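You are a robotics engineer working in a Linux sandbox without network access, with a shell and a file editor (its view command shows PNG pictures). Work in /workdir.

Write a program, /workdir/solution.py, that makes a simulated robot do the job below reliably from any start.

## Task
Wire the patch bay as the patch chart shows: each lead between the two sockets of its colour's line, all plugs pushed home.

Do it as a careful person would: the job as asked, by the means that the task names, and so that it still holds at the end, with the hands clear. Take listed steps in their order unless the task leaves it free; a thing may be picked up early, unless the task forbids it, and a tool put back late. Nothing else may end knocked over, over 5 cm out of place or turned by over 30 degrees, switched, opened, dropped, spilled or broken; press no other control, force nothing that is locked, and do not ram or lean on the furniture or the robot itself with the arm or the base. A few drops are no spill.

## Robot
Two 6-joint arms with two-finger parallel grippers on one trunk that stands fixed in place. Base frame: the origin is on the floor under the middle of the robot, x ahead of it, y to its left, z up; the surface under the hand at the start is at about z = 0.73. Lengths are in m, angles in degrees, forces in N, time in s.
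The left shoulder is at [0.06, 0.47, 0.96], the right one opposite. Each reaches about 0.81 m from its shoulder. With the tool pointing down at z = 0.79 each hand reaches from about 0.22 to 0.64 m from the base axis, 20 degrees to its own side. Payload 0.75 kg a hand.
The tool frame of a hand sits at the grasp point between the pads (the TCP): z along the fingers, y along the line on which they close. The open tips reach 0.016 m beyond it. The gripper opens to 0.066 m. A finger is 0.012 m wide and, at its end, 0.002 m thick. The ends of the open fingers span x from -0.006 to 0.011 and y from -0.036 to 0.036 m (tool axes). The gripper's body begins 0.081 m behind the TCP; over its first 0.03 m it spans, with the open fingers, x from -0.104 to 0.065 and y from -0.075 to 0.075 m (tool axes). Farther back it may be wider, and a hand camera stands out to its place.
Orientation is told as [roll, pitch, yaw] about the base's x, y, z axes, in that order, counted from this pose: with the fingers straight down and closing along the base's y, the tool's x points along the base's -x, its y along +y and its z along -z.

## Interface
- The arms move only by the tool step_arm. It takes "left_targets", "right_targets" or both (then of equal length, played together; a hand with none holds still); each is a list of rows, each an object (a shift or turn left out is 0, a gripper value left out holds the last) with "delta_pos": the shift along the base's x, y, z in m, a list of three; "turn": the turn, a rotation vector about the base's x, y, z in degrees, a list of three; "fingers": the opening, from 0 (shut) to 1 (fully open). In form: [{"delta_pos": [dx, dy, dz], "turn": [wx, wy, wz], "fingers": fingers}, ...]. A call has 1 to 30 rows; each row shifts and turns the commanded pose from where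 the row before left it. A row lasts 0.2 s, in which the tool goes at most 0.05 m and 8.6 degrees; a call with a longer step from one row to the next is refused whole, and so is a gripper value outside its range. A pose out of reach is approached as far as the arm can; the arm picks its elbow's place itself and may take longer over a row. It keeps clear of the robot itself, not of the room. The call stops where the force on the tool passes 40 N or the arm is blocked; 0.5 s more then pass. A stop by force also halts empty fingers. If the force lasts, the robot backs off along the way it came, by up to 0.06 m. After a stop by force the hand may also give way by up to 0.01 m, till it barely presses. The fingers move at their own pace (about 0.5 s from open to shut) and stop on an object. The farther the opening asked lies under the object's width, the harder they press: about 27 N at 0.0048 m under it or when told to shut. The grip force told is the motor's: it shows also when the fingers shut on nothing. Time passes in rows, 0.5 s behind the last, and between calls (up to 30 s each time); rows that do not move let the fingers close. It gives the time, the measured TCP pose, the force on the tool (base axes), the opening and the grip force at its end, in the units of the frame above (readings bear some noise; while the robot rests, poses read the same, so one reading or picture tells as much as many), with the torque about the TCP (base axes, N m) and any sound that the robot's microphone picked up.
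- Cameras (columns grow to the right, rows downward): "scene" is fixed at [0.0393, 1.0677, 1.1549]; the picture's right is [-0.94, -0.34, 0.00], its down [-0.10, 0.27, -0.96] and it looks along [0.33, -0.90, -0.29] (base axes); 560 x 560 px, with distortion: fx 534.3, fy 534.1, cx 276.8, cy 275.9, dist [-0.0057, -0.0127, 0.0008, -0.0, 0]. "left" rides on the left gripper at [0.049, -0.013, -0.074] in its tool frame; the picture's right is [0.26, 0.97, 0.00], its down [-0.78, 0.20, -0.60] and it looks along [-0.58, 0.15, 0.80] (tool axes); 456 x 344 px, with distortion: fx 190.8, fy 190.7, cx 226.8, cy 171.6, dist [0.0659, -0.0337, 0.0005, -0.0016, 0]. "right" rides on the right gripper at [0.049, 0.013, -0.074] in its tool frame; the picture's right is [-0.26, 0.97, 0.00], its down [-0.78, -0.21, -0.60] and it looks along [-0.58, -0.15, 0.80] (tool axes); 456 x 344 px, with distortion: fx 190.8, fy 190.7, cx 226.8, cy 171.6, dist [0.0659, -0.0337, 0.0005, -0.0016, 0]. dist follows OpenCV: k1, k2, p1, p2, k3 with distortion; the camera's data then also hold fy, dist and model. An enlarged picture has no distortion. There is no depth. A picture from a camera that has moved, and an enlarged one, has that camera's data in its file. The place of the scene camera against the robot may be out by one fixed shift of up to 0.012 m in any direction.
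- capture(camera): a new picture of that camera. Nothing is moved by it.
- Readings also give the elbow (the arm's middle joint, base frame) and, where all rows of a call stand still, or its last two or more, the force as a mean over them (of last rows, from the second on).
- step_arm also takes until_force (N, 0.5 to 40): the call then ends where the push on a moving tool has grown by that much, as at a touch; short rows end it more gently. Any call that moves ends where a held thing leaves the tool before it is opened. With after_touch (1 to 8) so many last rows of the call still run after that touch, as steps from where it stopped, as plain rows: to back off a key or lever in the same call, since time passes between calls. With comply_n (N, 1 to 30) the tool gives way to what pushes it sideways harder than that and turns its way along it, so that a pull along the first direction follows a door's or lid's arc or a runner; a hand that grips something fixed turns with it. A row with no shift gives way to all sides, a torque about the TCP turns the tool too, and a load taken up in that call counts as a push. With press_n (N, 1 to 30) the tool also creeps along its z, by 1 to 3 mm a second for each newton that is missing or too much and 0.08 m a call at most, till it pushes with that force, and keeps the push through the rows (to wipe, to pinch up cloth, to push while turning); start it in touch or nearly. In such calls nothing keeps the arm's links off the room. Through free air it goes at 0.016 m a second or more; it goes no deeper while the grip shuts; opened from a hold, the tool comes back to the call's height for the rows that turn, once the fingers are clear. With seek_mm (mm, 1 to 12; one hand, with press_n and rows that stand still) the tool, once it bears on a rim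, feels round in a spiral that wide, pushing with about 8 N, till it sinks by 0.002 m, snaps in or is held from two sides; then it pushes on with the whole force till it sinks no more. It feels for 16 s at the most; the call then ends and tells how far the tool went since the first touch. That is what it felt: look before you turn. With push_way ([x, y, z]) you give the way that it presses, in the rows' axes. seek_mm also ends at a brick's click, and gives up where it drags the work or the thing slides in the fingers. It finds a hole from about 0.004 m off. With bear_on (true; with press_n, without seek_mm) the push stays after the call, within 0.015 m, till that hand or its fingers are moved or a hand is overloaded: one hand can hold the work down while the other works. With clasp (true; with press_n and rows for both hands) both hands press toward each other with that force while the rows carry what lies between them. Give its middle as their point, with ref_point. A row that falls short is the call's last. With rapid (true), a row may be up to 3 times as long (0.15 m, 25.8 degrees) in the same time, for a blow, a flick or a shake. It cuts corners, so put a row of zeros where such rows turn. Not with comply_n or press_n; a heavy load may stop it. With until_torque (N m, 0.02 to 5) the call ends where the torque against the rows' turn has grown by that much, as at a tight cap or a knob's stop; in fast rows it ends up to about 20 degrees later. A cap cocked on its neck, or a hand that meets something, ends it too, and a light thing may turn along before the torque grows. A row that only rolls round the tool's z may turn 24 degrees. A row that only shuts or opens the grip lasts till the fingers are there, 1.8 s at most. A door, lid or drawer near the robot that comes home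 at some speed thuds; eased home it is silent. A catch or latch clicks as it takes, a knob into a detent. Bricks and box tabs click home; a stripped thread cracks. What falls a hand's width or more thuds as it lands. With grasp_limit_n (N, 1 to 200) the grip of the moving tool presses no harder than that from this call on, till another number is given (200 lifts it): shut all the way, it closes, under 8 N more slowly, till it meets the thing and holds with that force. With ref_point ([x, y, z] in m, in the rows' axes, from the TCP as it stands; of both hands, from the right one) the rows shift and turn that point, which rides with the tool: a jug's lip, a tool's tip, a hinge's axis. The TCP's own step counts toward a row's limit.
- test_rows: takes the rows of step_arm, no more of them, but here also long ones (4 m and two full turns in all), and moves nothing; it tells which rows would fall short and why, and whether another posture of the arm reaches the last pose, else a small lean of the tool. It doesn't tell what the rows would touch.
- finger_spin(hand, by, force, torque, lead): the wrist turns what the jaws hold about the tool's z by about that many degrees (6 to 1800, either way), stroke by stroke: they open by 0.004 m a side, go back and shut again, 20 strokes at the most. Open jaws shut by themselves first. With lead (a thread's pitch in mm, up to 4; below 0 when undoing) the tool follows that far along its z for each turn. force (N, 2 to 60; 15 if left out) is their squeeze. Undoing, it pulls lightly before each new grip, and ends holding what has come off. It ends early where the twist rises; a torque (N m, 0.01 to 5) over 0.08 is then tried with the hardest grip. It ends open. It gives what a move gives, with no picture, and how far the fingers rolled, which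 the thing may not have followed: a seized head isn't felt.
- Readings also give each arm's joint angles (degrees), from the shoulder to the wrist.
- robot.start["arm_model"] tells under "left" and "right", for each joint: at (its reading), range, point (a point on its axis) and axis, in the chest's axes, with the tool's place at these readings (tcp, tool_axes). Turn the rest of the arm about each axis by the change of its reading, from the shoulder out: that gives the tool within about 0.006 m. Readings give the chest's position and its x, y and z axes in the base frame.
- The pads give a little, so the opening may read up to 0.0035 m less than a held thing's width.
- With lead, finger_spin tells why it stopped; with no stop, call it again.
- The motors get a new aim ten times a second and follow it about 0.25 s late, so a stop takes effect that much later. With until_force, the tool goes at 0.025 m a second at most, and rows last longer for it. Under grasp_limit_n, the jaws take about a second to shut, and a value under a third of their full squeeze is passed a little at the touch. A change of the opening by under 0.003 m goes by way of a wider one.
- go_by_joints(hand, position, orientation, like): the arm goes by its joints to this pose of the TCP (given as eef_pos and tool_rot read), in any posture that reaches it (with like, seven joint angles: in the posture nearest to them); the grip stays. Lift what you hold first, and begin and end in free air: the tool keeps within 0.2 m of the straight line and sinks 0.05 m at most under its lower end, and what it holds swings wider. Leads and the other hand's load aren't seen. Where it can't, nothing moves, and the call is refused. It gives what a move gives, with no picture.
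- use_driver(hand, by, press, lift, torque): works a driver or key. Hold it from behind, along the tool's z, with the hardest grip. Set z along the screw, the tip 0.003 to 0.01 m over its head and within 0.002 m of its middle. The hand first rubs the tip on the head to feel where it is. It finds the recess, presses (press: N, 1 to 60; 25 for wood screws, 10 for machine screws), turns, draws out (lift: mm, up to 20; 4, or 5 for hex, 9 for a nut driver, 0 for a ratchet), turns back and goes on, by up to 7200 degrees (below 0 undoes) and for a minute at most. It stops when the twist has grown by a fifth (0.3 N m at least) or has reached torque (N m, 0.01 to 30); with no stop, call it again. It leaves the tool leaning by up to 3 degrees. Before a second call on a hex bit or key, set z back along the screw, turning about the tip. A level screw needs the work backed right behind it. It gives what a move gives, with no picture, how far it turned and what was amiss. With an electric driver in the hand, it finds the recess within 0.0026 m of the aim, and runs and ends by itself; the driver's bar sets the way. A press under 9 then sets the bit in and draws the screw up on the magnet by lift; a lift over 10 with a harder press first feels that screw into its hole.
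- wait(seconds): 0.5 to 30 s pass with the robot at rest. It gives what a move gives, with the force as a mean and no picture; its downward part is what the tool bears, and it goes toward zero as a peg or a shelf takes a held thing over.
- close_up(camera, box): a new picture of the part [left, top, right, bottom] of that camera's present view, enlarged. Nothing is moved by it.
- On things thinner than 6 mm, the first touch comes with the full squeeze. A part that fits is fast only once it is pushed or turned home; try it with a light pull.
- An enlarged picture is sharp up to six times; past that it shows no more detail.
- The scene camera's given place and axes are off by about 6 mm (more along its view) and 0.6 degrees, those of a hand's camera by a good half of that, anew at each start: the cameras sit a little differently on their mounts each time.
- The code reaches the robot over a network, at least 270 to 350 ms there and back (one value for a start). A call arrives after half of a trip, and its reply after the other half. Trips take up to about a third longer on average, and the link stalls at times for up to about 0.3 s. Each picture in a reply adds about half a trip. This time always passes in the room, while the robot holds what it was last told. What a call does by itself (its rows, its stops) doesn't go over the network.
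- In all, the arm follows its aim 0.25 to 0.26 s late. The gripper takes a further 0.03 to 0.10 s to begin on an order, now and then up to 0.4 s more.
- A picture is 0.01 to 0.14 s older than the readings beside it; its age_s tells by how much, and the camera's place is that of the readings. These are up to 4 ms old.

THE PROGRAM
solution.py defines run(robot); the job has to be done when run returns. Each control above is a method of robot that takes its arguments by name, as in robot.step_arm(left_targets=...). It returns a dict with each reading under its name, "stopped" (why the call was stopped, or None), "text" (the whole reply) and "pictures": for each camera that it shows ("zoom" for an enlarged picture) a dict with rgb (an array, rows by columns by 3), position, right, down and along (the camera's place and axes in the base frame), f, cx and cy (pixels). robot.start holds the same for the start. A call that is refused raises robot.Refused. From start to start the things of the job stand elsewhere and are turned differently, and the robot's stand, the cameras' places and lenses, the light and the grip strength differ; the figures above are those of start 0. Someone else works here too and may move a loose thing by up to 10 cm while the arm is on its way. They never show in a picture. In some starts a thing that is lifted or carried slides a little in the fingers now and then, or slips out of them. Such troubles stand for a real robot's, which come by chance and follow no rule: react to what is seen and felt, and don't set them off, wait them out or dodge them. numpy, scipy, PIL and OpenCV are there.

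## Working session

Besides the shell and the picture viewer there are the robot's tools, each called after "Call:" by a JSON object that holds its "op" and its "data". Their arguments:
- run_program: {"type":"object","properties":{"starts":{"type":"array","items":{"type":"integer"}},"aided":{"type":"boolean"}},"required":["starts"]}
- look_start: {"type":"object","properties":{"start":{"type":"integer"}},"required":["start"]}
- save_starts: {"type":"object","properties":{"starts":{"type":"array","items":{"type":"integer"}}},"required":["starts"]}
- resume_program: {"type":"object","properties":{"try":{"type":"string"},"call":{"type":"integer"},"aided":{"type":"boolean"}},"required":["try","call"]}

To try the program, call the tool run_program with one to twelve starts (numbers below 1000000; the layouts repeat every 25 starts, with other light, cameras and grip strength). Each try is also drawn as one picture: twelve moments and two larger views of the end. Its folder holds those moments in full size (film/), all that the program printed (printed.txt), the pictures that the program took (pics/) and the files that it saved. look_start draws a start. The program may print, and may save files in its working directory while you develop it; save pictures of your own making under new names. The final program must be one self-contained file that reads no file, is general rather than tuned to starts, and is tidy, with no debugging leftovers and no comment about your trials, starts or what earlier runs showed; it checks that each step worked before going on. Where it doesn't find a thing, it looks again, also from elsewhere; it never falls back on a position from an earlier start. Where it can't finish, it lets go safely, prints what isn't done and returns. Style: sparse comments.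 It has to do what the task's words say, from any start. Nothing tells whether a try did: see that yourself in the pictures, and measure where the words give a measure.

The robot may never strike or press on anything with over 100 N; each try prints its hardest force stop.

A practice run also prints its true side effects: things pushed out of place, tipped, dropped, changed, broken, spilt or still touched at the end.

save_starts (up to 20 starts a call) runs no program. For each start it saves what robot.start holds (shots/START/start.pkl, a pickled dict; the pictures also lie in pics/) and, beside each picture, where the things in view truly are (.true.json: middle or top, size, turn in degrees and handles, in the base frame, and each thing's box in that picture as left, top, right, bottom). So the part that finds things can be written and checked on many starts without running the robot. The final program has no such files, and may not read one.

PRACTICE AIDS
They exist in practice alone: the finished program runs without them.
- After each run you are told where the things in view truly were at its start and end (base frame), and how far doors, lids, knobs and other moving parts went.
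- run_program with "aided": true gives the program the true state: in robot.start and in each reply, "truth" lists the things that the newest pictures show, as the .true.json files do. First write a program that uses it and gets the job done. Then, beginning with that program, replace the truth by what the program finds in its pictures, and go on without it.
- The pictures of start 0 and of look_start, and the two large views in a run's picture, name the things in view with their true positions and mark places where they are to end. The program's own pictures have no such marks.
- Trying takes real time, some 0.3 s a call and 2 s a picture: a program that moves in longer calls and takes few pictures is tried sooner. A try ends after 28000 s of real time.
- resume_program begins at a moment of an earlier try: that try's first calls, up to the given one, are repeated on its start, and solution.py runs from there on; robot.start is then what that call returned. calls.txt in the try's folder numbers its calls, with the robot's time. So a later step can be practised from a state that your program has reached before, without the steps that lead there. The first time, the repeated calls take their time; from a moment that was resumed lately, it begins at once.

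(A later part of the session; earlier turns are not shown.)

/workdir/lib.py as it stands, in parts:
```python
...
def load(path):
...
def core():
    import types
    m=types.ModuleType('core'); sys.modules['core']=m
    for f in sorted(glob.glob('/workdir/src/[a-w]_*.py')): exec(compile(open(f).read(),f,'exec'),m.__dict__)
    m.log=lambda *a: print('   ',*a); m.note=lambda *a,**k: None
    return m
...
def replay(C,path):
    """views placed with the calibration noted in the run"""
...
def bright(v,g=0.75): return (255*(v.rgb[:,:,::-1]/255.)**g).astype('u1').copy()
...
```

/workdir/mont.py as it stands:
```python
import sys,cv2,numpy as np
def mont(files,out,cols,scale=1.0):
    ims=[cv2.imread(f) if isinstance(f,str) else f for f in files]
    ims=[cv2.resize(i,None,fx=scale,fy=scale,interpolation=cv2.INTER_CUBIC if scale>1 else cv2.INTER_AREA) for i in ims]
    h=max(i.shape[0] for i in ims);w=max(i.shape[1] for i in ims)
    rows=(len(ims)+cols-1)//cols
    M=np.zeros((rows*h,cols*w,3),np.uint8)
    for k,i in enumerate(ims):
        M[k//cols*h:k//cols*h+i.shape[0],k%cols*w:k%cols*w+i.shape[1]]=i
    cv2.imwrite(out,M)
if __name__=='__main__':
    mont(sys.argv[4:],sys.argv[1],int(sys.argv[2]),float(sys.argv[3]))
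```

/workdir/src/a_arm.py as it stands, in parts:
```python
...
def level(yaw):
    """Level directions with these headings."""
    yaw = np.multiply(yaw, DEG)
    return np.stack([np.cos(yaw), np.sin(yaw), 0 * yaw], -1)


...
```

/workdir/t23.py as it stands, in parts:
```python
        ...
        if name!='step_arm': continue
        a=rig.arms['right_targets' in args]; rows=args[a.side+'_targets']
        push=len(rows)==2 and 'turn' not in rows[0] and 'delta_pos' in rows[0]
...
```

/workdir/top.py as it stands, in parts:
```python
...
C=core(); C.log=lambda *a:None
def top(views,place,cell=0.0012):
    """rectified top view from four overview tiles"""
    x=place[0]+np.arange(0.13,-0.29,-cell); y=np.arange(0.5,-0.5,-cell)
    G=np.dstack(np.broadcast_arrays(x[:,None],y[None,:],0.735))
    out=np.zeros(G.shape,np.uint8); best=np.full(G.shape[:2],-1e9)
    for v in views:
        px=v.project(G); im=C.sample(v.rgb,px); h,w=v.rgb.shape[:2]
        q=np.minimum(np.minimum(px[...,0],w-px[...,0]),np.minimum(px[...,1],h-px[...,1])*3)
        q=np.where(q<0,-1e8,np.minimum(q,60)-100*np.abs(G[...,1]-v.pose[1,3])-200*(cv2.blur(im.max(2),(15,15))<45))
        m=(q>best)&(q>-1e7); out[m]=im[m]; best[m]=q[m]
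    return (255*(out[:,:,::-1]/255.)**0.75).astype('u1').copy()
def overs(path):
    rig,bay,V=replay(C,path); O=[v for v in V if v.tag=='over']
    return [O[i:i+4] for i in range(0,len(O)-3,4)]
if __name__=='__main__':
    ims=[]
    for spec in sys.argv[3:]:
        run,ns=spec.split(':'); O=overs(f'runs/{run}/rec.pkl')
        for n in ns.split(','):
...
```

Call:
{"op": "run_program", "data": {"starts": [0,2,9,13]}}

```text
start 0: the program ran to its end; ended at 439 s after 208 calls; force stops 0; side effects: none; picture: runs/012_start0/film.png
truly, at the start (base frame, m): red patch lead middle [0.402, 0.295, 0.74]; red patch plug middle [0.413, 0.196, 0.737], turned 175.0 degrees; red patch plug middle [0.37, 0.2, 0.737], turned 175.0 degrees; yellow patch lead middle [0.259, -0.247, 0.733]; yellow patch plug middle [0.233, -0.149, 0.737], turned 2.0 degrees; yellow patch plug middle [0.277, -0.148, 0.737], turned 2.0 degrees; green patch lead middle [0.422, 0.383, 0.733]; green patch plug middle [0.466, 0.293, 0.737], turned -166.0 degrees; green patch plug middle [0.424, 0.282, 0.737], turned -166.0 degrees; blue patch lead middle [0.347, -0.229, 0.733]; blue patch plug middle [0.343, -0.128, 0.737], turned -10.0 degrees; blue patch plug middle [0.386, -0.135, 0.737], turned -10.0 degrees; orange patch lead middle [0.318, 0.306, 0.733]; orange patch plug middle [0.314, 0.205, 0.737], turned 165.0 degrees; orange patch plug middle [0.272, 0.216, 0.737], turned 165.0 degrees; white patch lead middle [0.392, 0.105, 0.733]
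truly, at the end (base frame, m): red patch lead middle [0.411, 0.505, 0.734]; red patch plug middle [0.452, 0.409, 0.737], turned -170.0 degrees; red patch plug middle [0.382, 0.405, 0.737], turned -180.0 degrees; yellow patch lead middle [0.302, -0.01, 0.742]; yellow patch plug middle [0.373, -0.079, 0.738], turned -146.0 degrees; yellow patch plug middle [0.351, -0.096, 0.737], turned -139.0 degrees; green patch lead middle [0.301, 0.523, 0.736]; green patch plug middle [0.349, 0.43, 0.737], turned -169.0 degrees; green patch plug middle [0.276, 0.422, 0.737], turned -177.0 degrees; blue patch lead middle [0.398, -0.371, 0.734]; blue patch plug middle [0.356, -0.28, 0.737], turned 8.0 degrees; blue patch plug middle [0.418, -0.266, 0.737], turned 0.0 degrees; orange patch lead middle [0.34, -0.07, 0.74]; orange patch plug middle [0.45, -0.051, 0.766], turned -90.0 degrees; orange patch plug middle [0.406, -0.156, 0.737], turned -123.0 degrees; white patch lead middle [0.449, 0.505, 0.735]
home 1

start 2: the program ran to its end; ended at 454 s after 205 calls; force stops 0; side effects: none; picture: runs/012_start2/film.png
truly, at the start (base frame, m): red patch lead middle [0.402, 0.135, 0.733]; red patch plug middle [0.435, 0.039, 0.737], turned -174.0 degrees; red patch plug middle [0.391, 0.034, 0.737], turned -174.0 degrees; yellow patch lead middle [0.305, -0.378, 0.733]; yellow patch plug middle [0.288, -0.278, 0.737], turned -3.0 degrees; yellow patch plug middle [0.332, -0.281, 0.737], turned -3.0 degrees; green patch lead middle [0.498, 0.228, 0.733]; green patch plug middle [0.509, 0.127, 0.737], turned 174.0 degrees; green patch plug middle [0.465, 0.132, 0.737], turned 174.0 degrees; blue patch lead middle [0.468, -0.301, 0.733]; blue patch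 plug middle [0.407, -0.22, 0.737], turned 24.0 degrees; blue patch plug middle [0.447, -0.202, 0.737], turned 24.0 degrees; orange patch lead middle [0.277, 0.196, 0.733]; orange patch plug middle [0.336, 0.114, 0.737], turned -157.0 degrees; orange patch plug middle [0.295, 0.097, 0.737], turned -157.0 degrees; white patch lead middle [0.325, 0.05, 0.733]
truly, at the end (base frame, m): red patch lead middle [0.498, 0.405, 0.733]; red patch plug middle [0.53, 0.308, 0.737], turned -177.0 degrees; red patch plug middle [0.47, 0.305, 0.737], turned 178.0 degrees; yellow patch lead middle [0.255, -0.044, 0.68]; yellow patch plug middle [0.354, -0.108, 0.737], turned 53.0 degrees; green patch lead middle [0.41, 0.347, 0.733]; green patch plug middle [0.455, 0.251, 0.737], turned -170.0 degrees; green patch plug middle [0.383, 0.247, 0.737], turned -178.0 degrees; blue patch lead middle [0.318, -0.591, 0.734]; blue patch plug middle [0.283, -0.497, 0.737], turned 7.0 degrees; blue patch plug middle [0.308, -0.495, 0.737], turned 23.0 degrees; orange patch lead middle [0.377, -0.219, 0.742]; orange patch plug middle [0.494, -0.207, 0.766], turned -89.0 degrees; orange patch plug middle [0.426, -0.314, 0.737], turned -133.0 degrees; white patch lead middle [0.324, 0.412, 0.733]; white patch plug middle [0.347, 0.312, 0.737], turned -171.0 degrees
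home 1

start 9: the program ran to its end; ended at 412 s after 178 calls; force stops 0; side effects: none; picture: runs/012_start9/film.png
truly, at the start (base frame, m): red patch lead middle [0.41, 0.264, 0.733]; red patch plug middle [0.436, 0.166, 0.737], turned -178.0 degrees; red patch plug middle [0.392, 0.165, 0.737], turned -178.0 degrees; yellow patch lead middle [0.311, -0.323, 0.733]; yellow patch plug middle [0.287, -0.225, 0.737], turned 1.0 degrees; yellow patch plug middle [0.331, -0.224, 0.737], turned 1.0 degrees; green patch lead middle [0.501, 0.283, 0.733]; green patch plug middle [0.516, 0.183, 0.737], turned 176.0 degrees; green patch plug middle [0.472, 0.186, 0.737], turned 176.0 degrees; blue patch lead middle [0.395, -0.323, 0.733]; blue patch plug middle [0.364, -0.227, 0.737], turned 5.0 degrees; blue patch plug middle [0.408, -0.223, 0.737], turned 5.0 degrees; orange patch lead middle [0.281, 0.247, 0.733]; orange patch plug middle [0.336, 0.163, 0.737], turned -159.0 degrees; orange patch plug middle [0.295, 0.147, 0.737], turned -159.0 degrees; white patch lead middle [0.365, -0.002, 0.733]
truly, at the end (base frame, m): red patch lead middle [0.39, 0.45, 0.733]; red patch plug middle [0.423, 0.353, 0.737], turned -177.0 degrees; red patch plug middle [0.357, 0.35, 0.737], turned 176.0 degrees; yellow patch lead middle [0.471, 0.392, 0.735]; yellow patch plug middle [0.501, 0.29, 0.737], turned -178.0 degrees; yellow patch plug middle [0.435, 0.296, 0.737], turned 175.0 degrees; green patch lead middle [0.481, 0.451, 0.733]; green patch plug middle [0.525, 0.355, 0.737], turned -170.0 degrees; green patch plug middle [0.448, 0.351, 0.737], turned 178.0 degrees; blue patch lead middle [0.366, -0.468, 0.733]; blue patch plug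 middle [0.404, -0.569, 0.737], turned -174.0 degrees; blue patch plug middle [0.318, -0.564, 0.737], turned 169.0 degrees; orange patch lead middle [0.35, 0.006, 0.733]; orange patch plug middle [0.395, 0.103, 0.737], turned -38.0 degrees; orange patch plug middle [0.441, 0.051, 0.737], turned -47.0 degrees; white patch lead middle [0.478, -0.406, 0.737]
home 0

start 13: the program ran to its end; ended at 438 s after 203 calls; force stops 1, the hardest at 40 N; side effects: none; picture: runs/012_start13/film.png
truly, at the start (base frame, m): red patch lead middle [0.416, 0.243, 0.733]; red patch plug middle [0.445, 0.146, 0.737], turned -176.0 degrees; red patch plug middle [0.402, 0.143, 0.737], turned -176.0 degrees; yellow patch lead middle [0.3, -0.33, 0.733]; yellow patch plug middle [0.288, -0.23, 0.737], turned -6.0 degrees; yellow patch plug middle [0.331, -0.234, 0.737], turned -6.0 degrees; green patch lead middle [0.489, 0.353, 0.733]; green patch plug middle [0.521, 0.258, 0.737], turned -174.0 degrees; green patch plug middle [0.477, 0.253, 0.737], turned -174.0 degrees; blue patch lead middle [0.448, -0.281, 0.733]; blue patch plug middle [0.389, -0.199, 0.737], turned 23.0 degrees; blue patch plug middle [0.429, -0.181, 0.737], turned 23.0 degrees; orange patch lead middle [0.404, 0.365, 0.733]; orange patch plug middle [0.413, 0.264, 0.737], turned 172.0 degrees; orange patch plug middle [0.371, 0.27, 0.737], turned 173.0 degrees; white patch lead middle [0.378, 0.106, 0.733]
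truly, at the end (base frame, m): red patch lead middle [0.419, 0.426, 0.733]; red patch plug middle [0.39, 0.525, 0.737], turned -1.0 degrees; red patch plug middle [0.471, 0.521, 0.737], turned -15.0 degrees; yellow patch lead middle [0.336, -0.433, 0.733]; yellow patch plug middle [0.307, -0.331, 0.737], turned 3.0 degrees; yellow patch plug middle [0.37, -0.338, 0.737], turned -4.0 degrees; green patch lead middle [0.493, 0.353, 0.733]; green patch plug middle [0.518, 0.257, 0.737], turned -180.0 degrees; green patch plug middle [0.477, 0.253, 0.737], turned -175.0 degrees; blue patch lead middle [0.432, -0.432, 0.734]; blue patch plug middle [0.385, -0.341, 0.737], turned 11.0 degrees; blue patch plug middle [0.459, -0.327, 0.737], turned -4.0 degrees; orange patch lead middle [0.383, -0.138, 0.742]; orange patch plug middle [0.496, -0.113, 0.766], turned -86.0 degrees; orange patch plug middle [0.447, -0.225, 0.737], turned -123.0 degrees; white patch lead middle [0.322, 0.444, 0.733]
home 1
```

```bash
cd /workdir; grep -v -E "hover|follow|near|push |poke|confirm|unloaded|hole|held |triang" runs/012_start0/log.txt | cut -c1-220; cat > t42.py <<'EOF'
from top import *
def steps(run,lo,hi,cell=0.0019):
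    path=f'runs/{run}/rec.pkl'; O=overs(path); n=0; marks=[]
    for e in load(path)[1:]:
        if e[0]!='note': n+=1
        elif e[1] in('landing','shift','step'): marks.append((n,e[1],e[2]))
    ims=[]; last=0
    for i,o in enumerate(O):
      if lo<=i<hi:
        place=o[0].kw['place']; im=top(o,place,cell)
        P=lambda p:(int((place[1]+0.6-p[1])/cell),int((place[0]+0.13-p[0])/cell)); txt=''
        for k,kind,m in marks:
            if last<=k<o[0].n:
                if kind=='landing':
                    m=m['mate']; cv2.arrowedLine(im,P(m['centre']-0.02*m['axis']),P(m['centre']+0.045*m['axis']),(255,255,0),1,cv2.LINE_AA)
                elif kind=='shift':
                    cv2.arrowedLine(im,P(m['bend']),P(m['bend']+0.19*C.level(m['yaw'])),(255,255,0),1,cv2.LINE_AA,tipLength=0.05); txt+='shift '+m['colour']
                else: txt+=f"{m['colour']} {m['sock']} {m['side']}"
        cv2.putText(im,f'{run[4:]} #{i} {o[-1].n} {txt}',(150,15),0,0.5,(0,255,255),1); ims.append(im)
      last=o[0].n
    return ims
if __name__=='__main__':
    ims=[]
    for spec in sys.argv[1:]:
        run,r=spec.split(':'); lo,hi=map(int,r.split('-')); ims+=steps(run,lo,hi)
    mont(ims,'v/a.png',3,1.0)
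EOF
sed -i 's/y=np.arange(0.5,-0.5,-cell)/y=place[1]+np.arange(0.6,-0.6,-cell)/' top.py; python3 t42.py 012_start0:0-12 012_start2:0-12
```

```text
[48 t=68.8] ===== yellow shift ('aside',) right 3 180 0 (np.float64(11.636490440368666), 25, array([-0.16 , -0.53 , -0.054]), np.float64(90.0))
[50 t=85.7] cord 1.0 10.0 0.99
[51 t=88.3] pinch down [ 0.57  -0.712 -0.395] [-5.8 -3.6 15.6]
[52 t=89.6] pinched 0.2886468382359286 0.0034
[53 t=91.0] pinch up 0.0028
[65 t=108.7] ===== blue shift ('aside',) right 4 180 0 (np.float64(13.78283233642581), 25, array([-0.05 , -0.49 , -0.054]), np.float64(90.0))
[67 t=124.7] cord 1.5 0.0 0.98
[68 t=127.2] pinch down [-0.989 -0.45  -0.341] [-8.5 -4.8 12.5]
[69 t=128.4] pinched 0.3324282782712906 0.0031
[70 t=129.6] pinch up 0.0029
[82 t=147.2] ===== green shift ('aside',) left 1 180 0 (np.float64(2.2000000000000317), 0, array([-0.16 ,  0.51 , -0.054]), np.float64(-90.0))
[84 t=163.8] cord -2.0 -10.0 0.98
[85 t=166.5] pinch down [-0.984  0.335  0.238] [-7.9  0.9 10.5]
[86 t=167.7] pinched -0.22853328069483148 0.003
[87 t=169.1] pinch up 0.003
[99 t=186.7] ===== red shift ('aside',) left 0 0 0 (np.float64(7.200000000000012), 0, array([-0.05 ,  0.49 , -0.054]), np.float64(-90.0))
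[101 t=202.6] cord -3.0 0.0 0.97
[102 t=205.3] pinch down [-0.793 -2.091 -0.391] [-5.8  2.8  6. ]
[103 t=206.6] pinched 0.3694106150139431 0.0031
[104 t=208.0] pinch up 0.0031
[116 t=226.3] ===== white shift ('aside',) left 5 0 15 (np.float64(15.658215713500933), 0, array([-0.01 ,  0.49 , -0.054]), np.float64(-90.0))
[118 t=242.6] cord -2.5 -10.0 0.97
[119 t=244.9] pinch down [-0.368  0.412 -1.915] [-8.4  6.3  6.4]
[120 t=246.1] pinched 1.9635943992167837 0.0033
[121 t=247.3] pinch up 0.0033
[135 t=271.1] plugs orange [(array([-0.182,  0.163]), -104, 0.71), (array([-0.14 ,  0.151]), -103, 0.68), (array([-0.169,  0.201]), 78, 0.49)]
[135 t=271.1] proper 1 ('left', 70, False)
[135 t=271.1] ===== orange shift ('aside', 'middle') left 0 180 0 (np.float64(0.0), 0, array([-0.18 , -0.13 , -0.054]), np.float64(60.0))
[137 t=289.4] cord -3.5 5.0 0.97
[138 t=292.1] pinch down [-1.686 -0.134 -0.422] [-6.8  3.8  9.5]
[139 t=293.3] pinched 0.7267902118163194 0.0033
[140 t=294.5] pinch up 0.0033
[154 t=322.1] plugs orange [(array([-0.146,  0.014]), 66, 0.7), (array([-0.076, -0.027]), 54, 0.69), (array([-0.161, -0.025]), -112, 0.46)]
[154 t=322.1] proper 1 ('right', 9, True)
[154 t=322.1] ===== orange 7 right 9 22 0
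[159 t=341.1] finger room -0.01 0.001 0.028 
[161 t=345.3] down [-1.239  0.615  0.534] -0.0312991176345534
[162 t=346.6] shut -0.338750769532159 0.0124
[164 t=348.1] lifted 0.79 [ 7.972  0.833 10.844] 22.7 0.0124 True
[164 t=348.1] way (0, 0)
[171 t=370.1] again [ 1.196  1.237 -0.99 ]
[172 t=371.8] again [ 2.329  0.675 -0.94 ]
[179 t=383.0]    step_arm None ['heard: snap']
[185 t=388.9] seated orange [-14.5   0. ] 0.94 0.85
[191 t=393.9] berth orange [array([14.226, -5.328])]
[191 t=393.9] plugs yellow [(array([-0.178, -0.385]), 89, 0.83), (array([-0.113, -0.396]), 85, 0.7), (array([-0.119, -0.437]), -105, 0.47)]
[191 t=393.9] proper 1 ('right', 74, False)
[191 t=393.9] ===== yellow shift ('aside', 'middle') right 5 180 0 (np.float64(0.0), 0, array([-0.18 , -0.03 , -0.054]), np.float64(-45.0))
[193 t=412.0] cord -1.0 5.0 0.99
[194 t=414.4] pinch down [ 0.744  0.604 -0.526] [-5.5  1.5  6.3]
[195 t=415.6] pinched 0.5171517316767682 0.0031
[196 t=416.8] pinch up 0.0031
[208 t=436.7] HOME [7] setbacks {'orange': 0}
```

View /workdir/v/a.png

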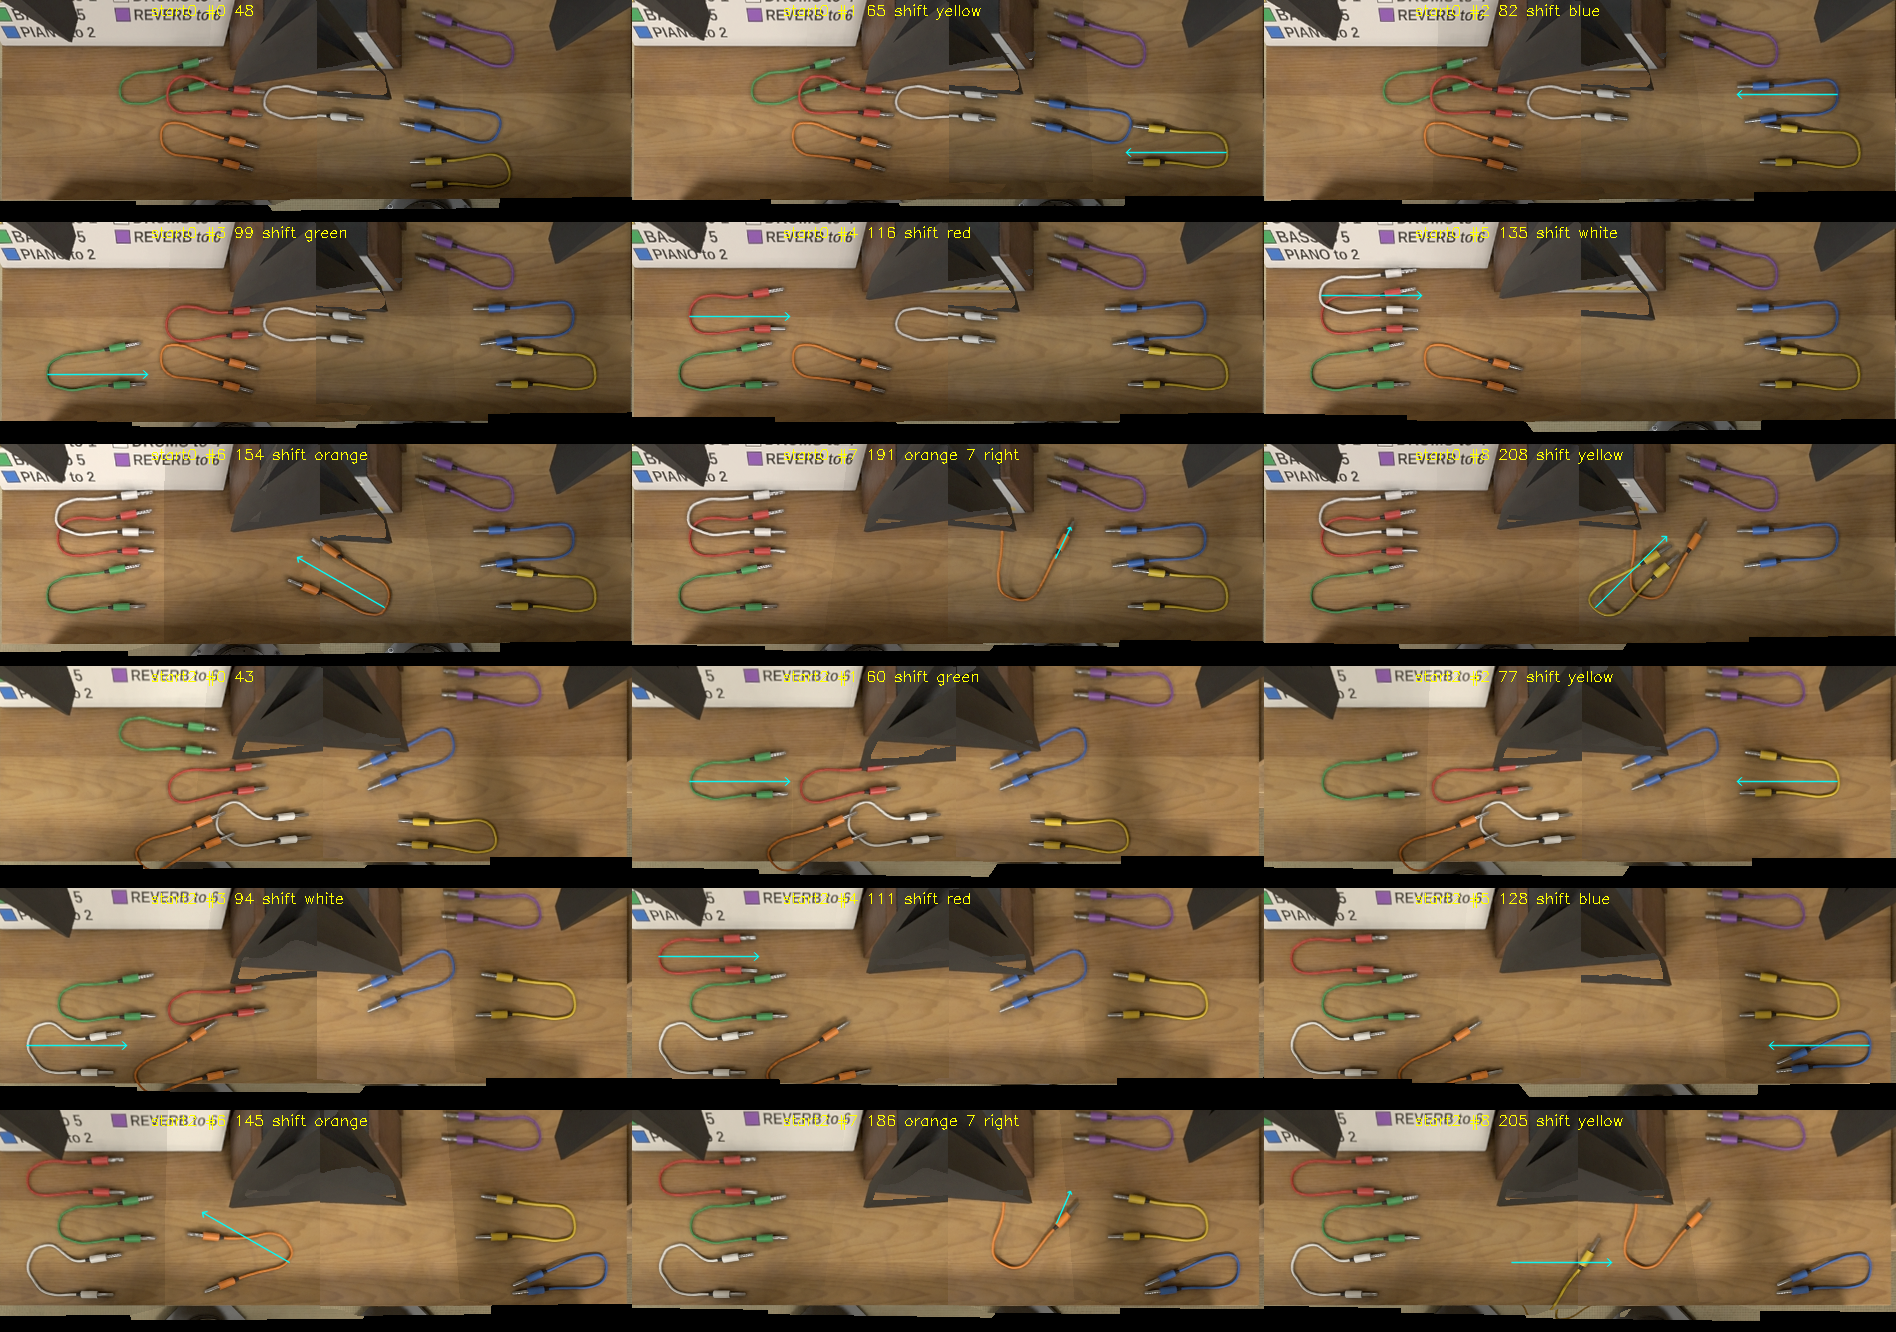

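```bash
cd /workdir && for s in 2 9 13; do echo; grep -E "=====|TROUBLE|step_arm|pinch up|proper|berth|tight" runs/012_start$s/log.txt | sed 's/np.float64//g' | cut -c1-200; done; python3 t42.py 012_start9:0-12 012_start13:0-12
```

```text
[43 t=62.4] ===== green shift ('aside',) left 1 0 0 ((1.1999999999999686), 25, array([-0.09 ,  0.49 , -0.054]), (-90.0))
[48 t=86.9] pinch up 0.003
[60 t=107.1] ===== yellow shift ('aside',) right 1 180 0 ((1.1999999999999864), 25, array([-0.09 , -0.49 , -0.054]), (90.0))
[65 t=129.5] pinch up 0.0031
[77 t=147.5] ===== white shift ('aside',) left 4 180 0 ((5.4444446563721005), 25, array([-0.17 ,  0.55 , -0.054]), (-90.0))
[82 t=169.3] pinch up 0.0031
[94 t=187.7] ===== red shift ('aside',) left 4 180 15 ((9.78373336791999), 0, array([ 0.   ,  0.55 , -0.054]), (-90.0))
[99 t=208.7] pinch up 0.0035
[111 t=228.2] ===== blue shift ('aside',) right 5 0 15 ((7.8344774246215945), 25, array([-0.17 , -0.55 , -0.054]), (90.0))
[116 t=250.2] pinch up 0.0032
[128 t=270.7] proper 1 ('left', 70, False)
[128 t=270.7] ===== orange shift ('aside', 'middle') left 9 0 0 ((0.986945629119873), 0, array([-0.16 ,  0.05 , -0.054]), (60.0))
[133 t=298.1] pinch up 0.0032
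[145 t=322.6] proper 1 ('right', 7, True)
[145 t=322.6] ===== orange 7 right 7 22 0
[174 t=393.8]    step_arm None ['heard: snap']
[186 t=405.2] berth orange [array([-10.534,  -3.193])]
[186 t=405.2] proper 1 ('right', 74, False)
[186 t=405.2] ===== yellow shift ('aside', 'middle') right 1 0 0 ((0.0), 0, array([-0.16 ,  0.13 , -0.054]), (-90.0))
[191 t=424.3] pinch up 0.0034

[48 t=67.0] ===== green shift ('aside',) left 5 180 15 ((5.935574531555242), 0, array([ 0.   ,  0.55 , -0.054]), (-90.0))
[53 t=89.5] pinch up 0.0034
[65 t=109.2] ===== red shift ('aside',) left 0 180 0 ((4.8205156326294), 0, array([-0.09 ,  0.55 , -0.054]), (-90.0))
[70 t=131.0] pinch up 0.0032
[82 t=150.8] ===== yellow shift ('aside',) right 12 0 0 ((28.31286840438846), 25, array([-0.07 , -0.31 , -0.054]), (-90.0))
[87 t=176.5] pinch up 0.003
[99 t=196.9] ===== white shift ('aside',) right 9 180 15 ((25.277222442627007), 0, array([ 0.   , -0.31 , -0.054]), (-90.0))
[105 t=222.1] pinch up 0.0031
[118 t=244.3] ===== blue shift ('aside',) right 0 0 0 ((53.75674972534179), 25, array([-0.12 , -0.37 , -0.054]), (-90.0))
[123 t=272.0] pinch up 0.0034
[125 t=280.8]    step_arm None ['heard: thud']
[135 t=294.6] ===== yellow shift ('aside',) left 7 180 15 ((13.632584762573273), 0, array([ 0.   ,  0.49 , -0.054]), (-90.0))
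[140 t=317.6] pinch up 0.0031
[152 t=336.1] proper 1 ('left', 77, False)
[152 t=336.1] ===== orange shift ('aside', 'middle') left 54 0 0 ((0.3765988349914551), 0, array([-0.16 ,  0.01 , -0.054]), (60.0))
[154 t=354.1] TROUBLE <run_path>.Trouble: the orange cable is not where it was
[160 t=359.5] proper 1 ('left', 79, False)
[160 t=359.5] ===== orange shift ('aside', 'middle') left 51 0 0 ((0.0), 0, array([-0.16 ,  0.01 , -0.054]), (60.0))
[165 t=379.3] pinch up 0.0031

[52 t=74.1] ===== yellow shift ('aside',) right 1 0 0 ((3.3111111640930315), 25, array([-0.16 , -0.49 , -0.054]), (90.0))
[57 t=95.4] pinch up 0.0031
[69 t=113.4] ===== red shift ('aside',) left 10 180 0 ((3.808180999755891), 0, array([-0.16 ,  0.51 , -0.054]), (-90.0))
[74 t=135.2] pinch up 0.0002
[75 t=135.2] TROUBLE <run_path>.Trouble: the fingers did not close well on the red cable
[83 t=142.8] ===== white shift ('aside',) left 0 0 0 ((4.644444656372064), 25, array([-0.17 ,  0.49 , -0.054]), (-90.0))
[88 t=164.4] pinch up 0.0032
[100 t=183.4] ===== blue shift ('aside',) right 4 0 0 ((8.388920021057157), 25, array([-0.06 , -0.49 , -0.054]), (90.0))
[105 t=205.0] pinch up 0.0034
[117 t=223.4] ===== red shift ('aside',) left 1 0 0 ((20.600000000000012), 0, array([-0.07 ,  0.37 , -0.054]), (90.0))
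[122 t=247.2] pinch up 0.0028
[124 t=255.0]    step_arm None ['heard: thud']
[134 t=268.8] proper 1 ('left', 88, False)
[134 t=268.8] ===== orange shift ('aside', 'middle') left 45 180 15 ((12.222222328186035), 0, array([-0.18 , -0.03 , -0.054]), (90.0))
[137 t=299.6]    step_arm stopped in row 6 (left hand): the force on the tool passed its limit at 40 N (the readings are from after the stop); the commanded pose is now the measured one []
[139 t=301.9] pinch up 0.0001
[140 t=301.9] TROUBLE <run_path>.Trouble: the fingers did not close well on the orange cable
[148 t=310.2] proper 1 ('left', 88, False)
[148 t=310.2] ===== orange shift ('aside', 'middle') left 27 0 15 ((12.222222328186035), 0, array([-0.18 , -0.03 , -0.054]), (90.0))
[153 t=341.6] pinch up 0.0022
[167 t=368.5] proper 1 ('right', 12, True)
[167 t=368.5] ===== orange 7 right 12 30 0
[177 t=395.2]    step_arm None ['right hand out of reach, approached as far as the arm can: row 16 (row 16: the arm is stretched; short by 0.008 m and 1.0 degrees)']
```

View /workdir/v/a.png

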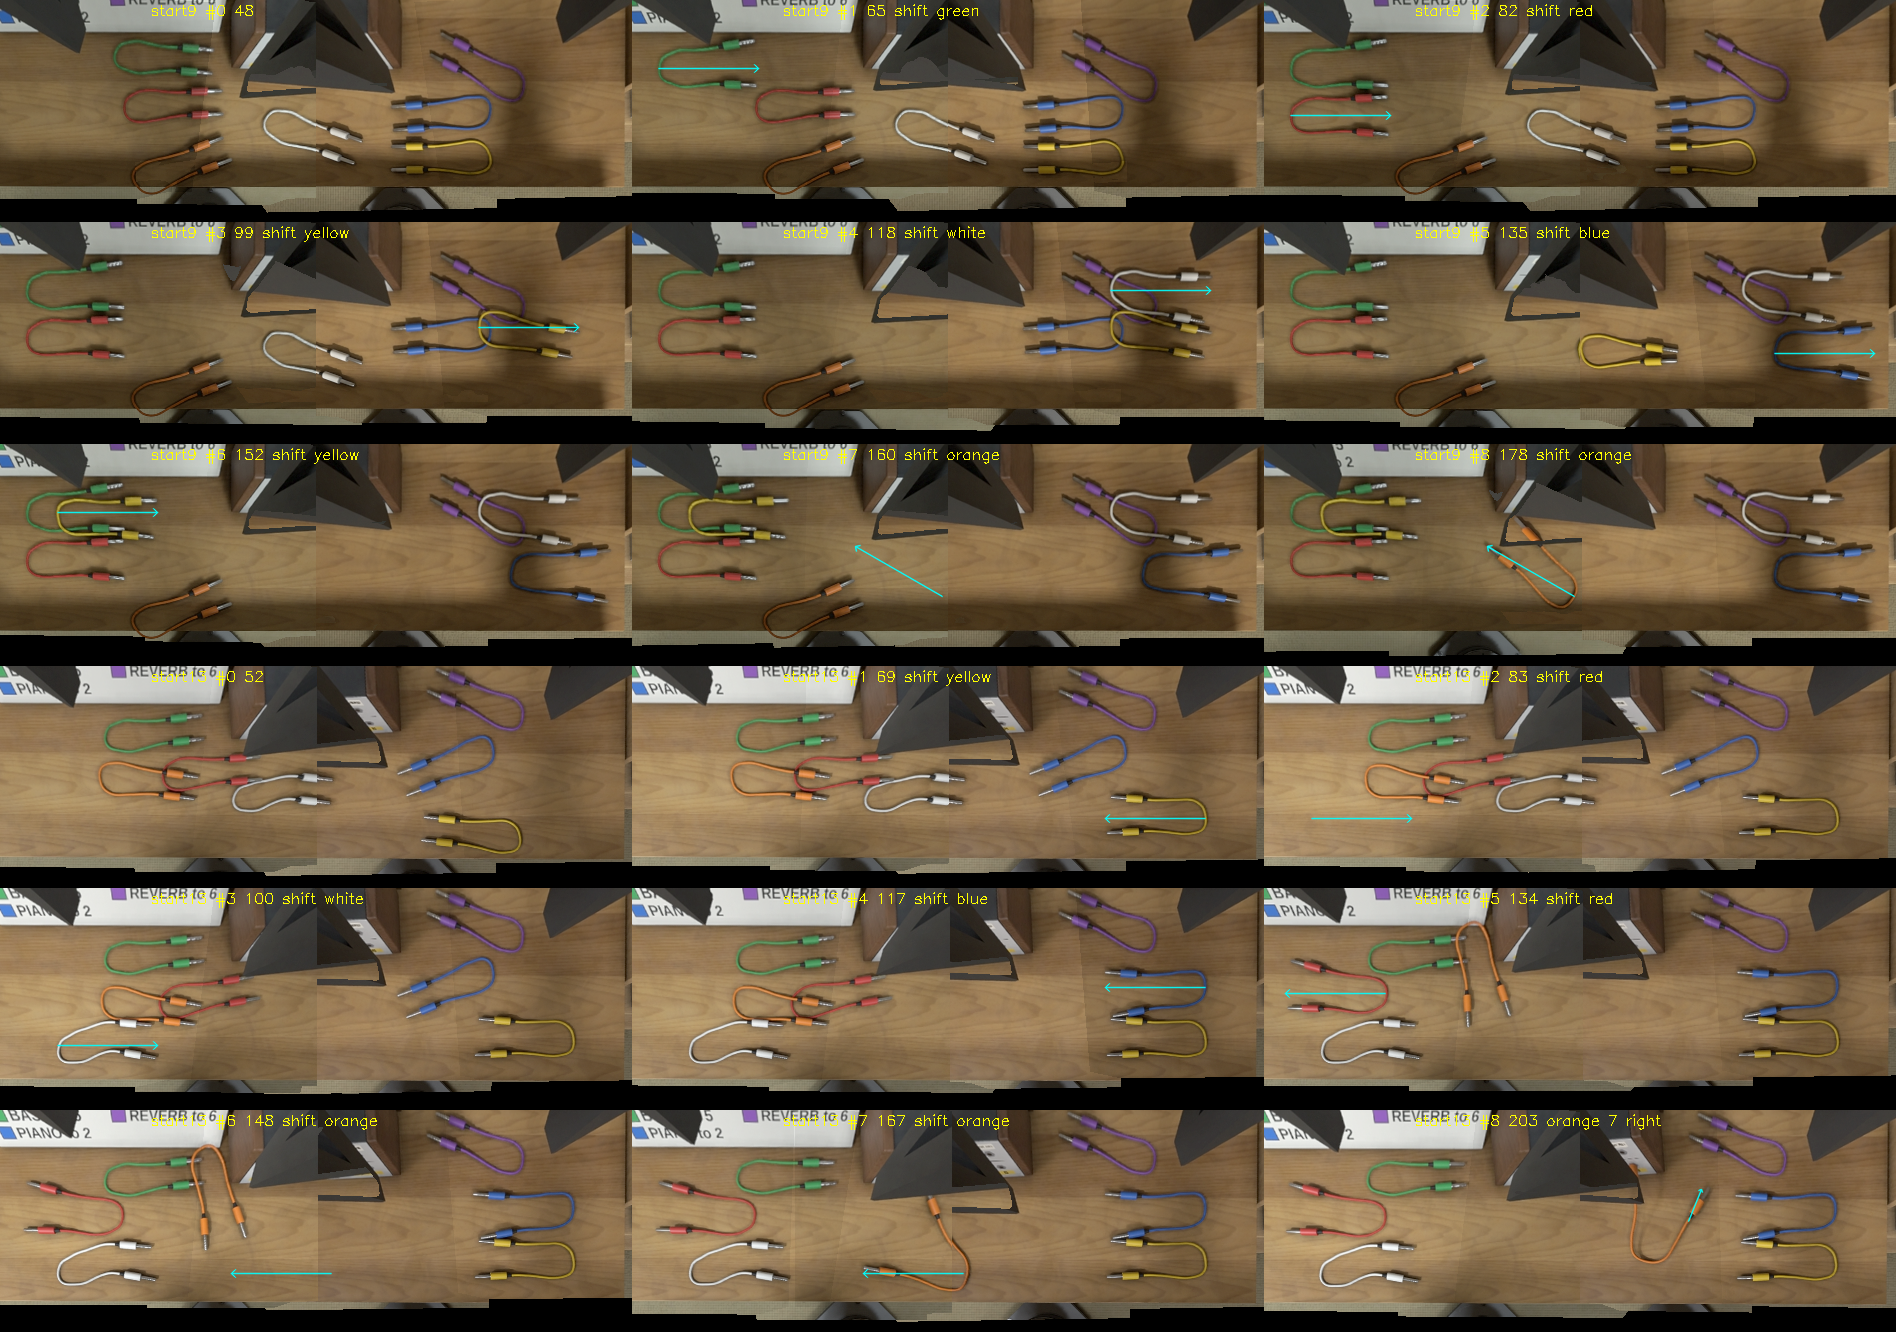

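```bash
cd /workdir && python3 - <<'EOF'
from lib import *
from mont import mont
C=core()
L=load('runs/012_start2/rec.pkl'); n=0
for name,args,r in L[1:]:
    if name=='note': continue
    n+=1
    if 186<n<200 and name=='step_arm': print(n,r['time'],len(args.get('right_targets',[])),r['right_eef_pos'],r['right_tool_rot'],r['right_opening'],r['stopped'])
rig,bay,V=replay(C,'runs/012_start2/rec.pkl'); print(bay.place); ims=[bright(v) for v in V if 186<v.n<204]
rig,bay,V=replay(C,'runs/012_start13/rec.pkl'); ims+=[bright(v) for v in V if v.tag in('cord','pinched') and (69<v.n<76 or 134<v.n<155)]
mont(ims,'v/a.png',4,1.0)
EOF
ls runs/012_start2/film
```

```text
187 419.0 11 [0.4055, -0.5856, 0.7921] [1.7, -1.3, -16.3] 0.0183 None
189 421.8 6 [0.4147, -0.5849, 0.7467] [1.0, -2.7, -1.5] 0.0183 None
190 423.1 1 [0.4148, -0.585, 0.7466] [0.9, -2.7, -1.3] 0.0034 None
191 424.3 2 [0.4118, -0.5848, 0.7658] [0.8, -2.4, -1.2] 0.0034 None
193 426.7 0 [0.4113, -0.5845, 0.7659] [0.8, -2.4, -1.2] 0.0034 None
194 434.0 30 [0.368, -0.2204, 1.0187] [0.0, -3.4, 116.5] 0.0034 None
195 439.4 21 [0.3304, 0.0274, 0.7713] [-1.2, -3.3, 174.1] 0.0034 None
196 440.8 2 [0.3296, 0.0437, 0.7567] [-2.5, -1.4, 173.5] 0.0034 None
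197 442.0 1 [0.33, 0.0448, 0.7566] [-2.5, -1.4, 173.6] 0.0221 None
198 443.3 2 [0.3305, 0.0452, 0.7795] [-1.9, -1.7, 173.6] 0.0221 None
199 448.8 22 [0.3411, -0.3779, 1.1242] [-0.4, 0.6, 9.6] 0.0221 None
[ 0.4918 -0.0925  0.7858  0.0147]
00_0s.png
01_22s.png
02_44s.png
03_63s.png
04_95s.png
05_124s.png
06_177s.png
07_217s.png
08_258s.png
09_312s.png
10_396s.png
11_454s.png
```

View /workdir/v/a.png

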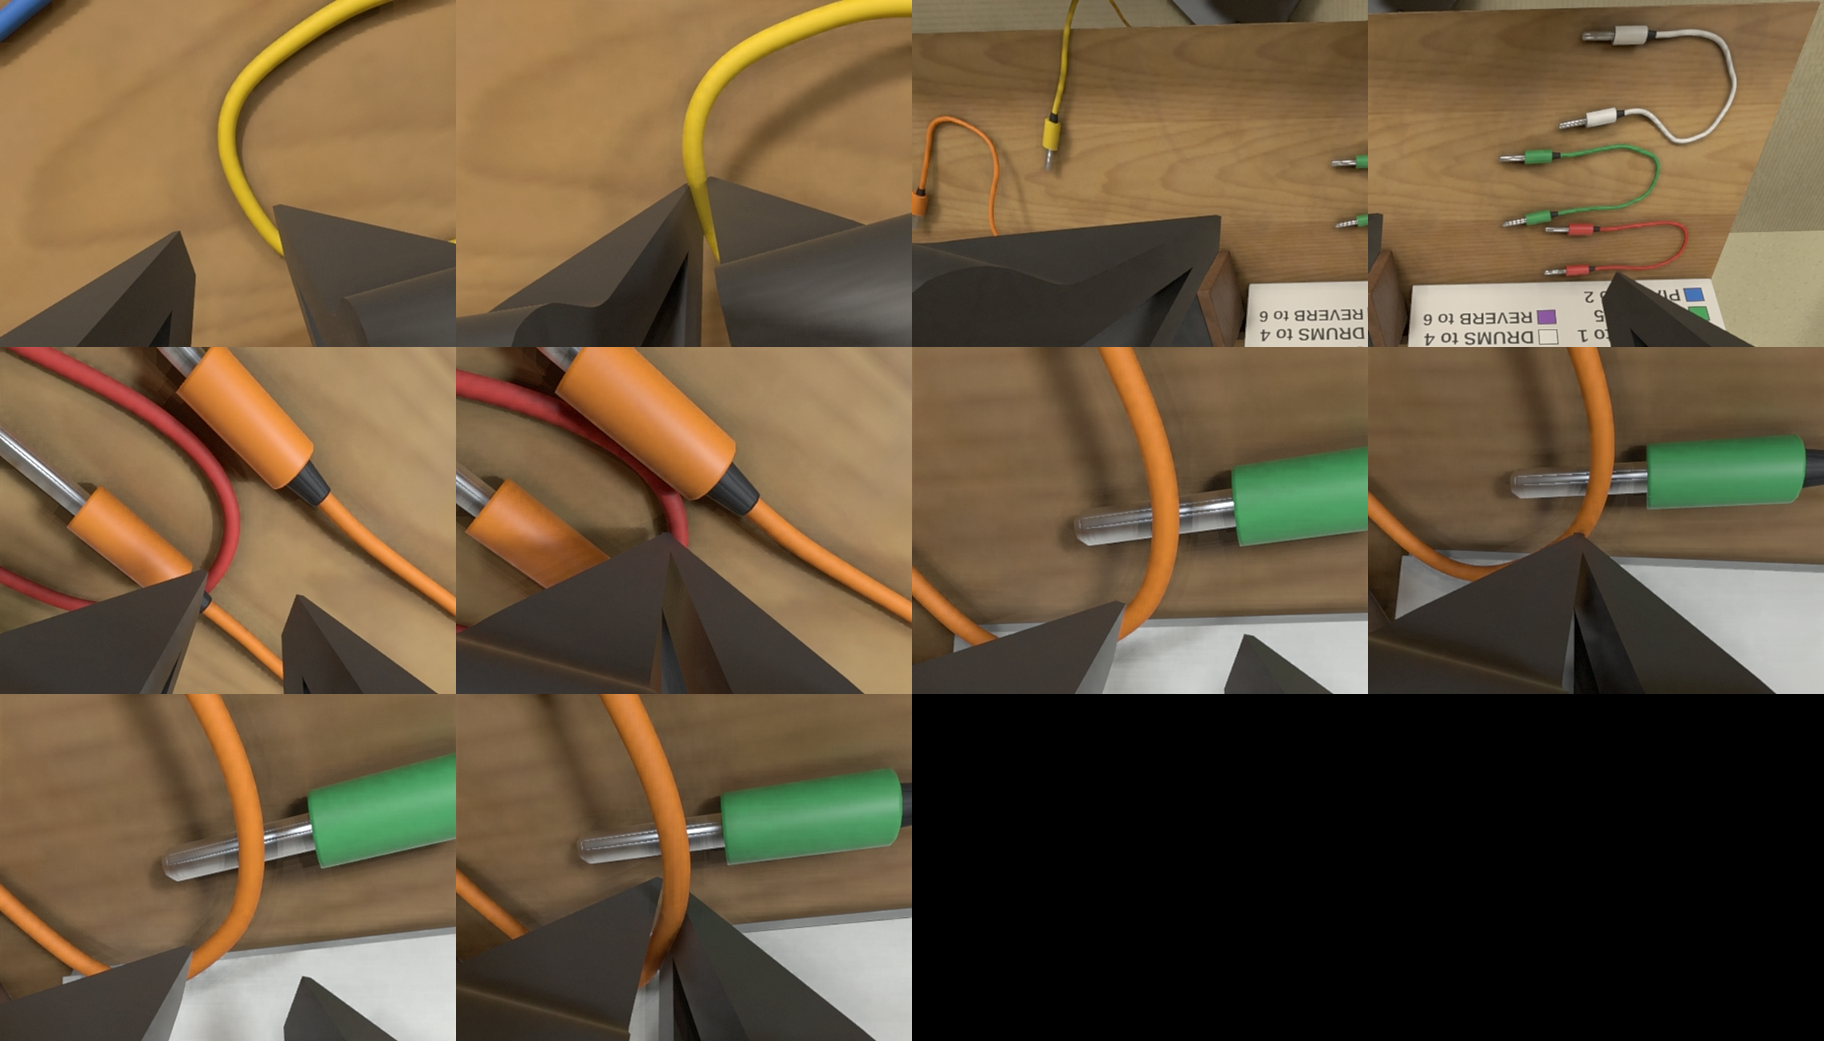

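```bash
cd /workdir && cp solution.py old/sol_012.py && sed -n 192,200p runs/012_start2/calls.txt | cut -c1-150 && python3 - <<'EOF'
from lib import *
L=[e for e in load('runs/012_start2/rec.pkl')[1:] if e[0]!='note']
calls=[(e[0],e[1]) for e in L[193:199]]
src=f'''
import cv2,numpy as np
CALLS={calls!r}
def run(robot):
    k=[0]
    def snap():
        for c in ("scene","right"):
            p=(robot.close_up(camera="scene",box=[100,150,450,500])["pictures"]["zoom"] if c=="scene" else robot.capture(camera=c)["pictures"][c])
            cv2.imwrite(f"s{{k[0]}}_{{c}}.png",p["rgb"][:,:,::-1])
        k[0]+=1
    for i,(name,args) in enumerate(CALLS):
        getattr(robot,name)(**args)
        if i in (0,2,4): snap()
'''
open('solution.py','w').write(src)
EOF
```

```text
192 424.6 s close_up
193 426.7 s step_arm
194 434.0 s step_arm
195 439.4 s step_arm
196 440.8 s step_arm
197 442.0 s step_arm
198 443.3 s step_arm
199 448.8 s step_arm
200 450.0 s step_arm
```

Call:
{"op": "resume_program", "data": {"try": "012_start2", "call": 193}}

```text
start 2: the program ran to its end; ended at 447 s after 12 calls; force stops 0; side effects: none; picture: runs/013_start2/film.png
truly, at the start (base frame, m): red patch lead middle [0.402, 0.135, 0.733]; red patch plug middle [0.435, 0.039, 0.737], turned -174.0 degrees; red patch plug middle [0.391, 0.034, 0.737], turned -174.0 degrees; yellow patch lead middle [0.305, -0.378, 0.733]; yellow patch plug middle [0.288, -0.278, 0.737], turned -3.0 degrees; yellow patch plug middle [0.332, -0.281, 0.737], turned -3.0 degrees; green patch lead middle [0.498, 0.228, 0.733]; green patch plug middle [0.509, 0.127, 0.737], turned 174.0 degrees; green patch plug middle [0.465, 0.132, 0.737], turned 174.0 degrees; blue patch lead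 middle [0.468, -0.301, 0.733]; blue patch plug middle [0.407, -0.22, 0.737], turned 24.0 degrees; blue patch plug middle [0.447, -0.202, 0.737], turned 24.0 degrees; orange patch lead middle [0.277, 0.196, 0.733]; orange patch plug middle [0.336, 0.114, 0.737], turned -157.0 degrees; orange patch plug middle [0.295, 0.097, 0.737], turned -157.0 degrees; white patch lead middle [0.325, 0.05, 0.733]
truly, at the end (base frame, m): red patch lead middle [0.5, 0.406, 0.733]; red patch plug middle [0.537, 0.31, 0.737], turned -175.0 degrees; red patch plug middle [0.47, 0.305, 0.737], turned 177.0 degrees; yellow patch lead middle [0.333, -0.014, 0.738]; yellow patch plug middle [0.361, -0.118, 0.737], turned -177.0 degrees; yellow patch plug middle [0.29, -0.106, 0.737], turned 171.0 degrees; green patch lead middle [0.412, 0.347, 0.733]; green patch plug middle [0.457, 0.252, 0.737], turned -169.0 degrees; green patch plug middle [0.387, 0.246, 0.737], turned -177.0 degrees; blue patch lead middle [0.319, -0.592, 0.734]; blue patch plug middle [0.277, -0.498, 0.737], turned 11.0 degrees; blue patch plug middle [0.327, -0.491, 0.737], turned 12.0 degrees; orange patch lead middle [0.354, 0.006, 0.733]; orange patch plug middle [0.276, 0.077, 0.737], turned 31.0 degrees; orange patch plug middle [0.373, 0.118, 0.737], turned 2.0 degrees; white patch lead middle [0.324, 0.412, 0.733]
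```

```bash
cd /workdir; python3 - <<'EOF'
import cv2
from mont import mont
ims=[cv2.resize(cv2.imread(f'runs/013_start2/s{k}_{c}.png'),(560,560) if c=='scene' else (560,422)) for c in('scene','right') for k in range(3)]
ims=[cv2.copyMakeBorder(i,0,560-i.shape[0],0,0,cv2.BORDER_CONSTANT) for i in ims]
mont([(255*(i/255.)**0.7).astype('u1') for i in ims],'v/a.png',3,1.0)
EOF
```

```text
(no output)
```

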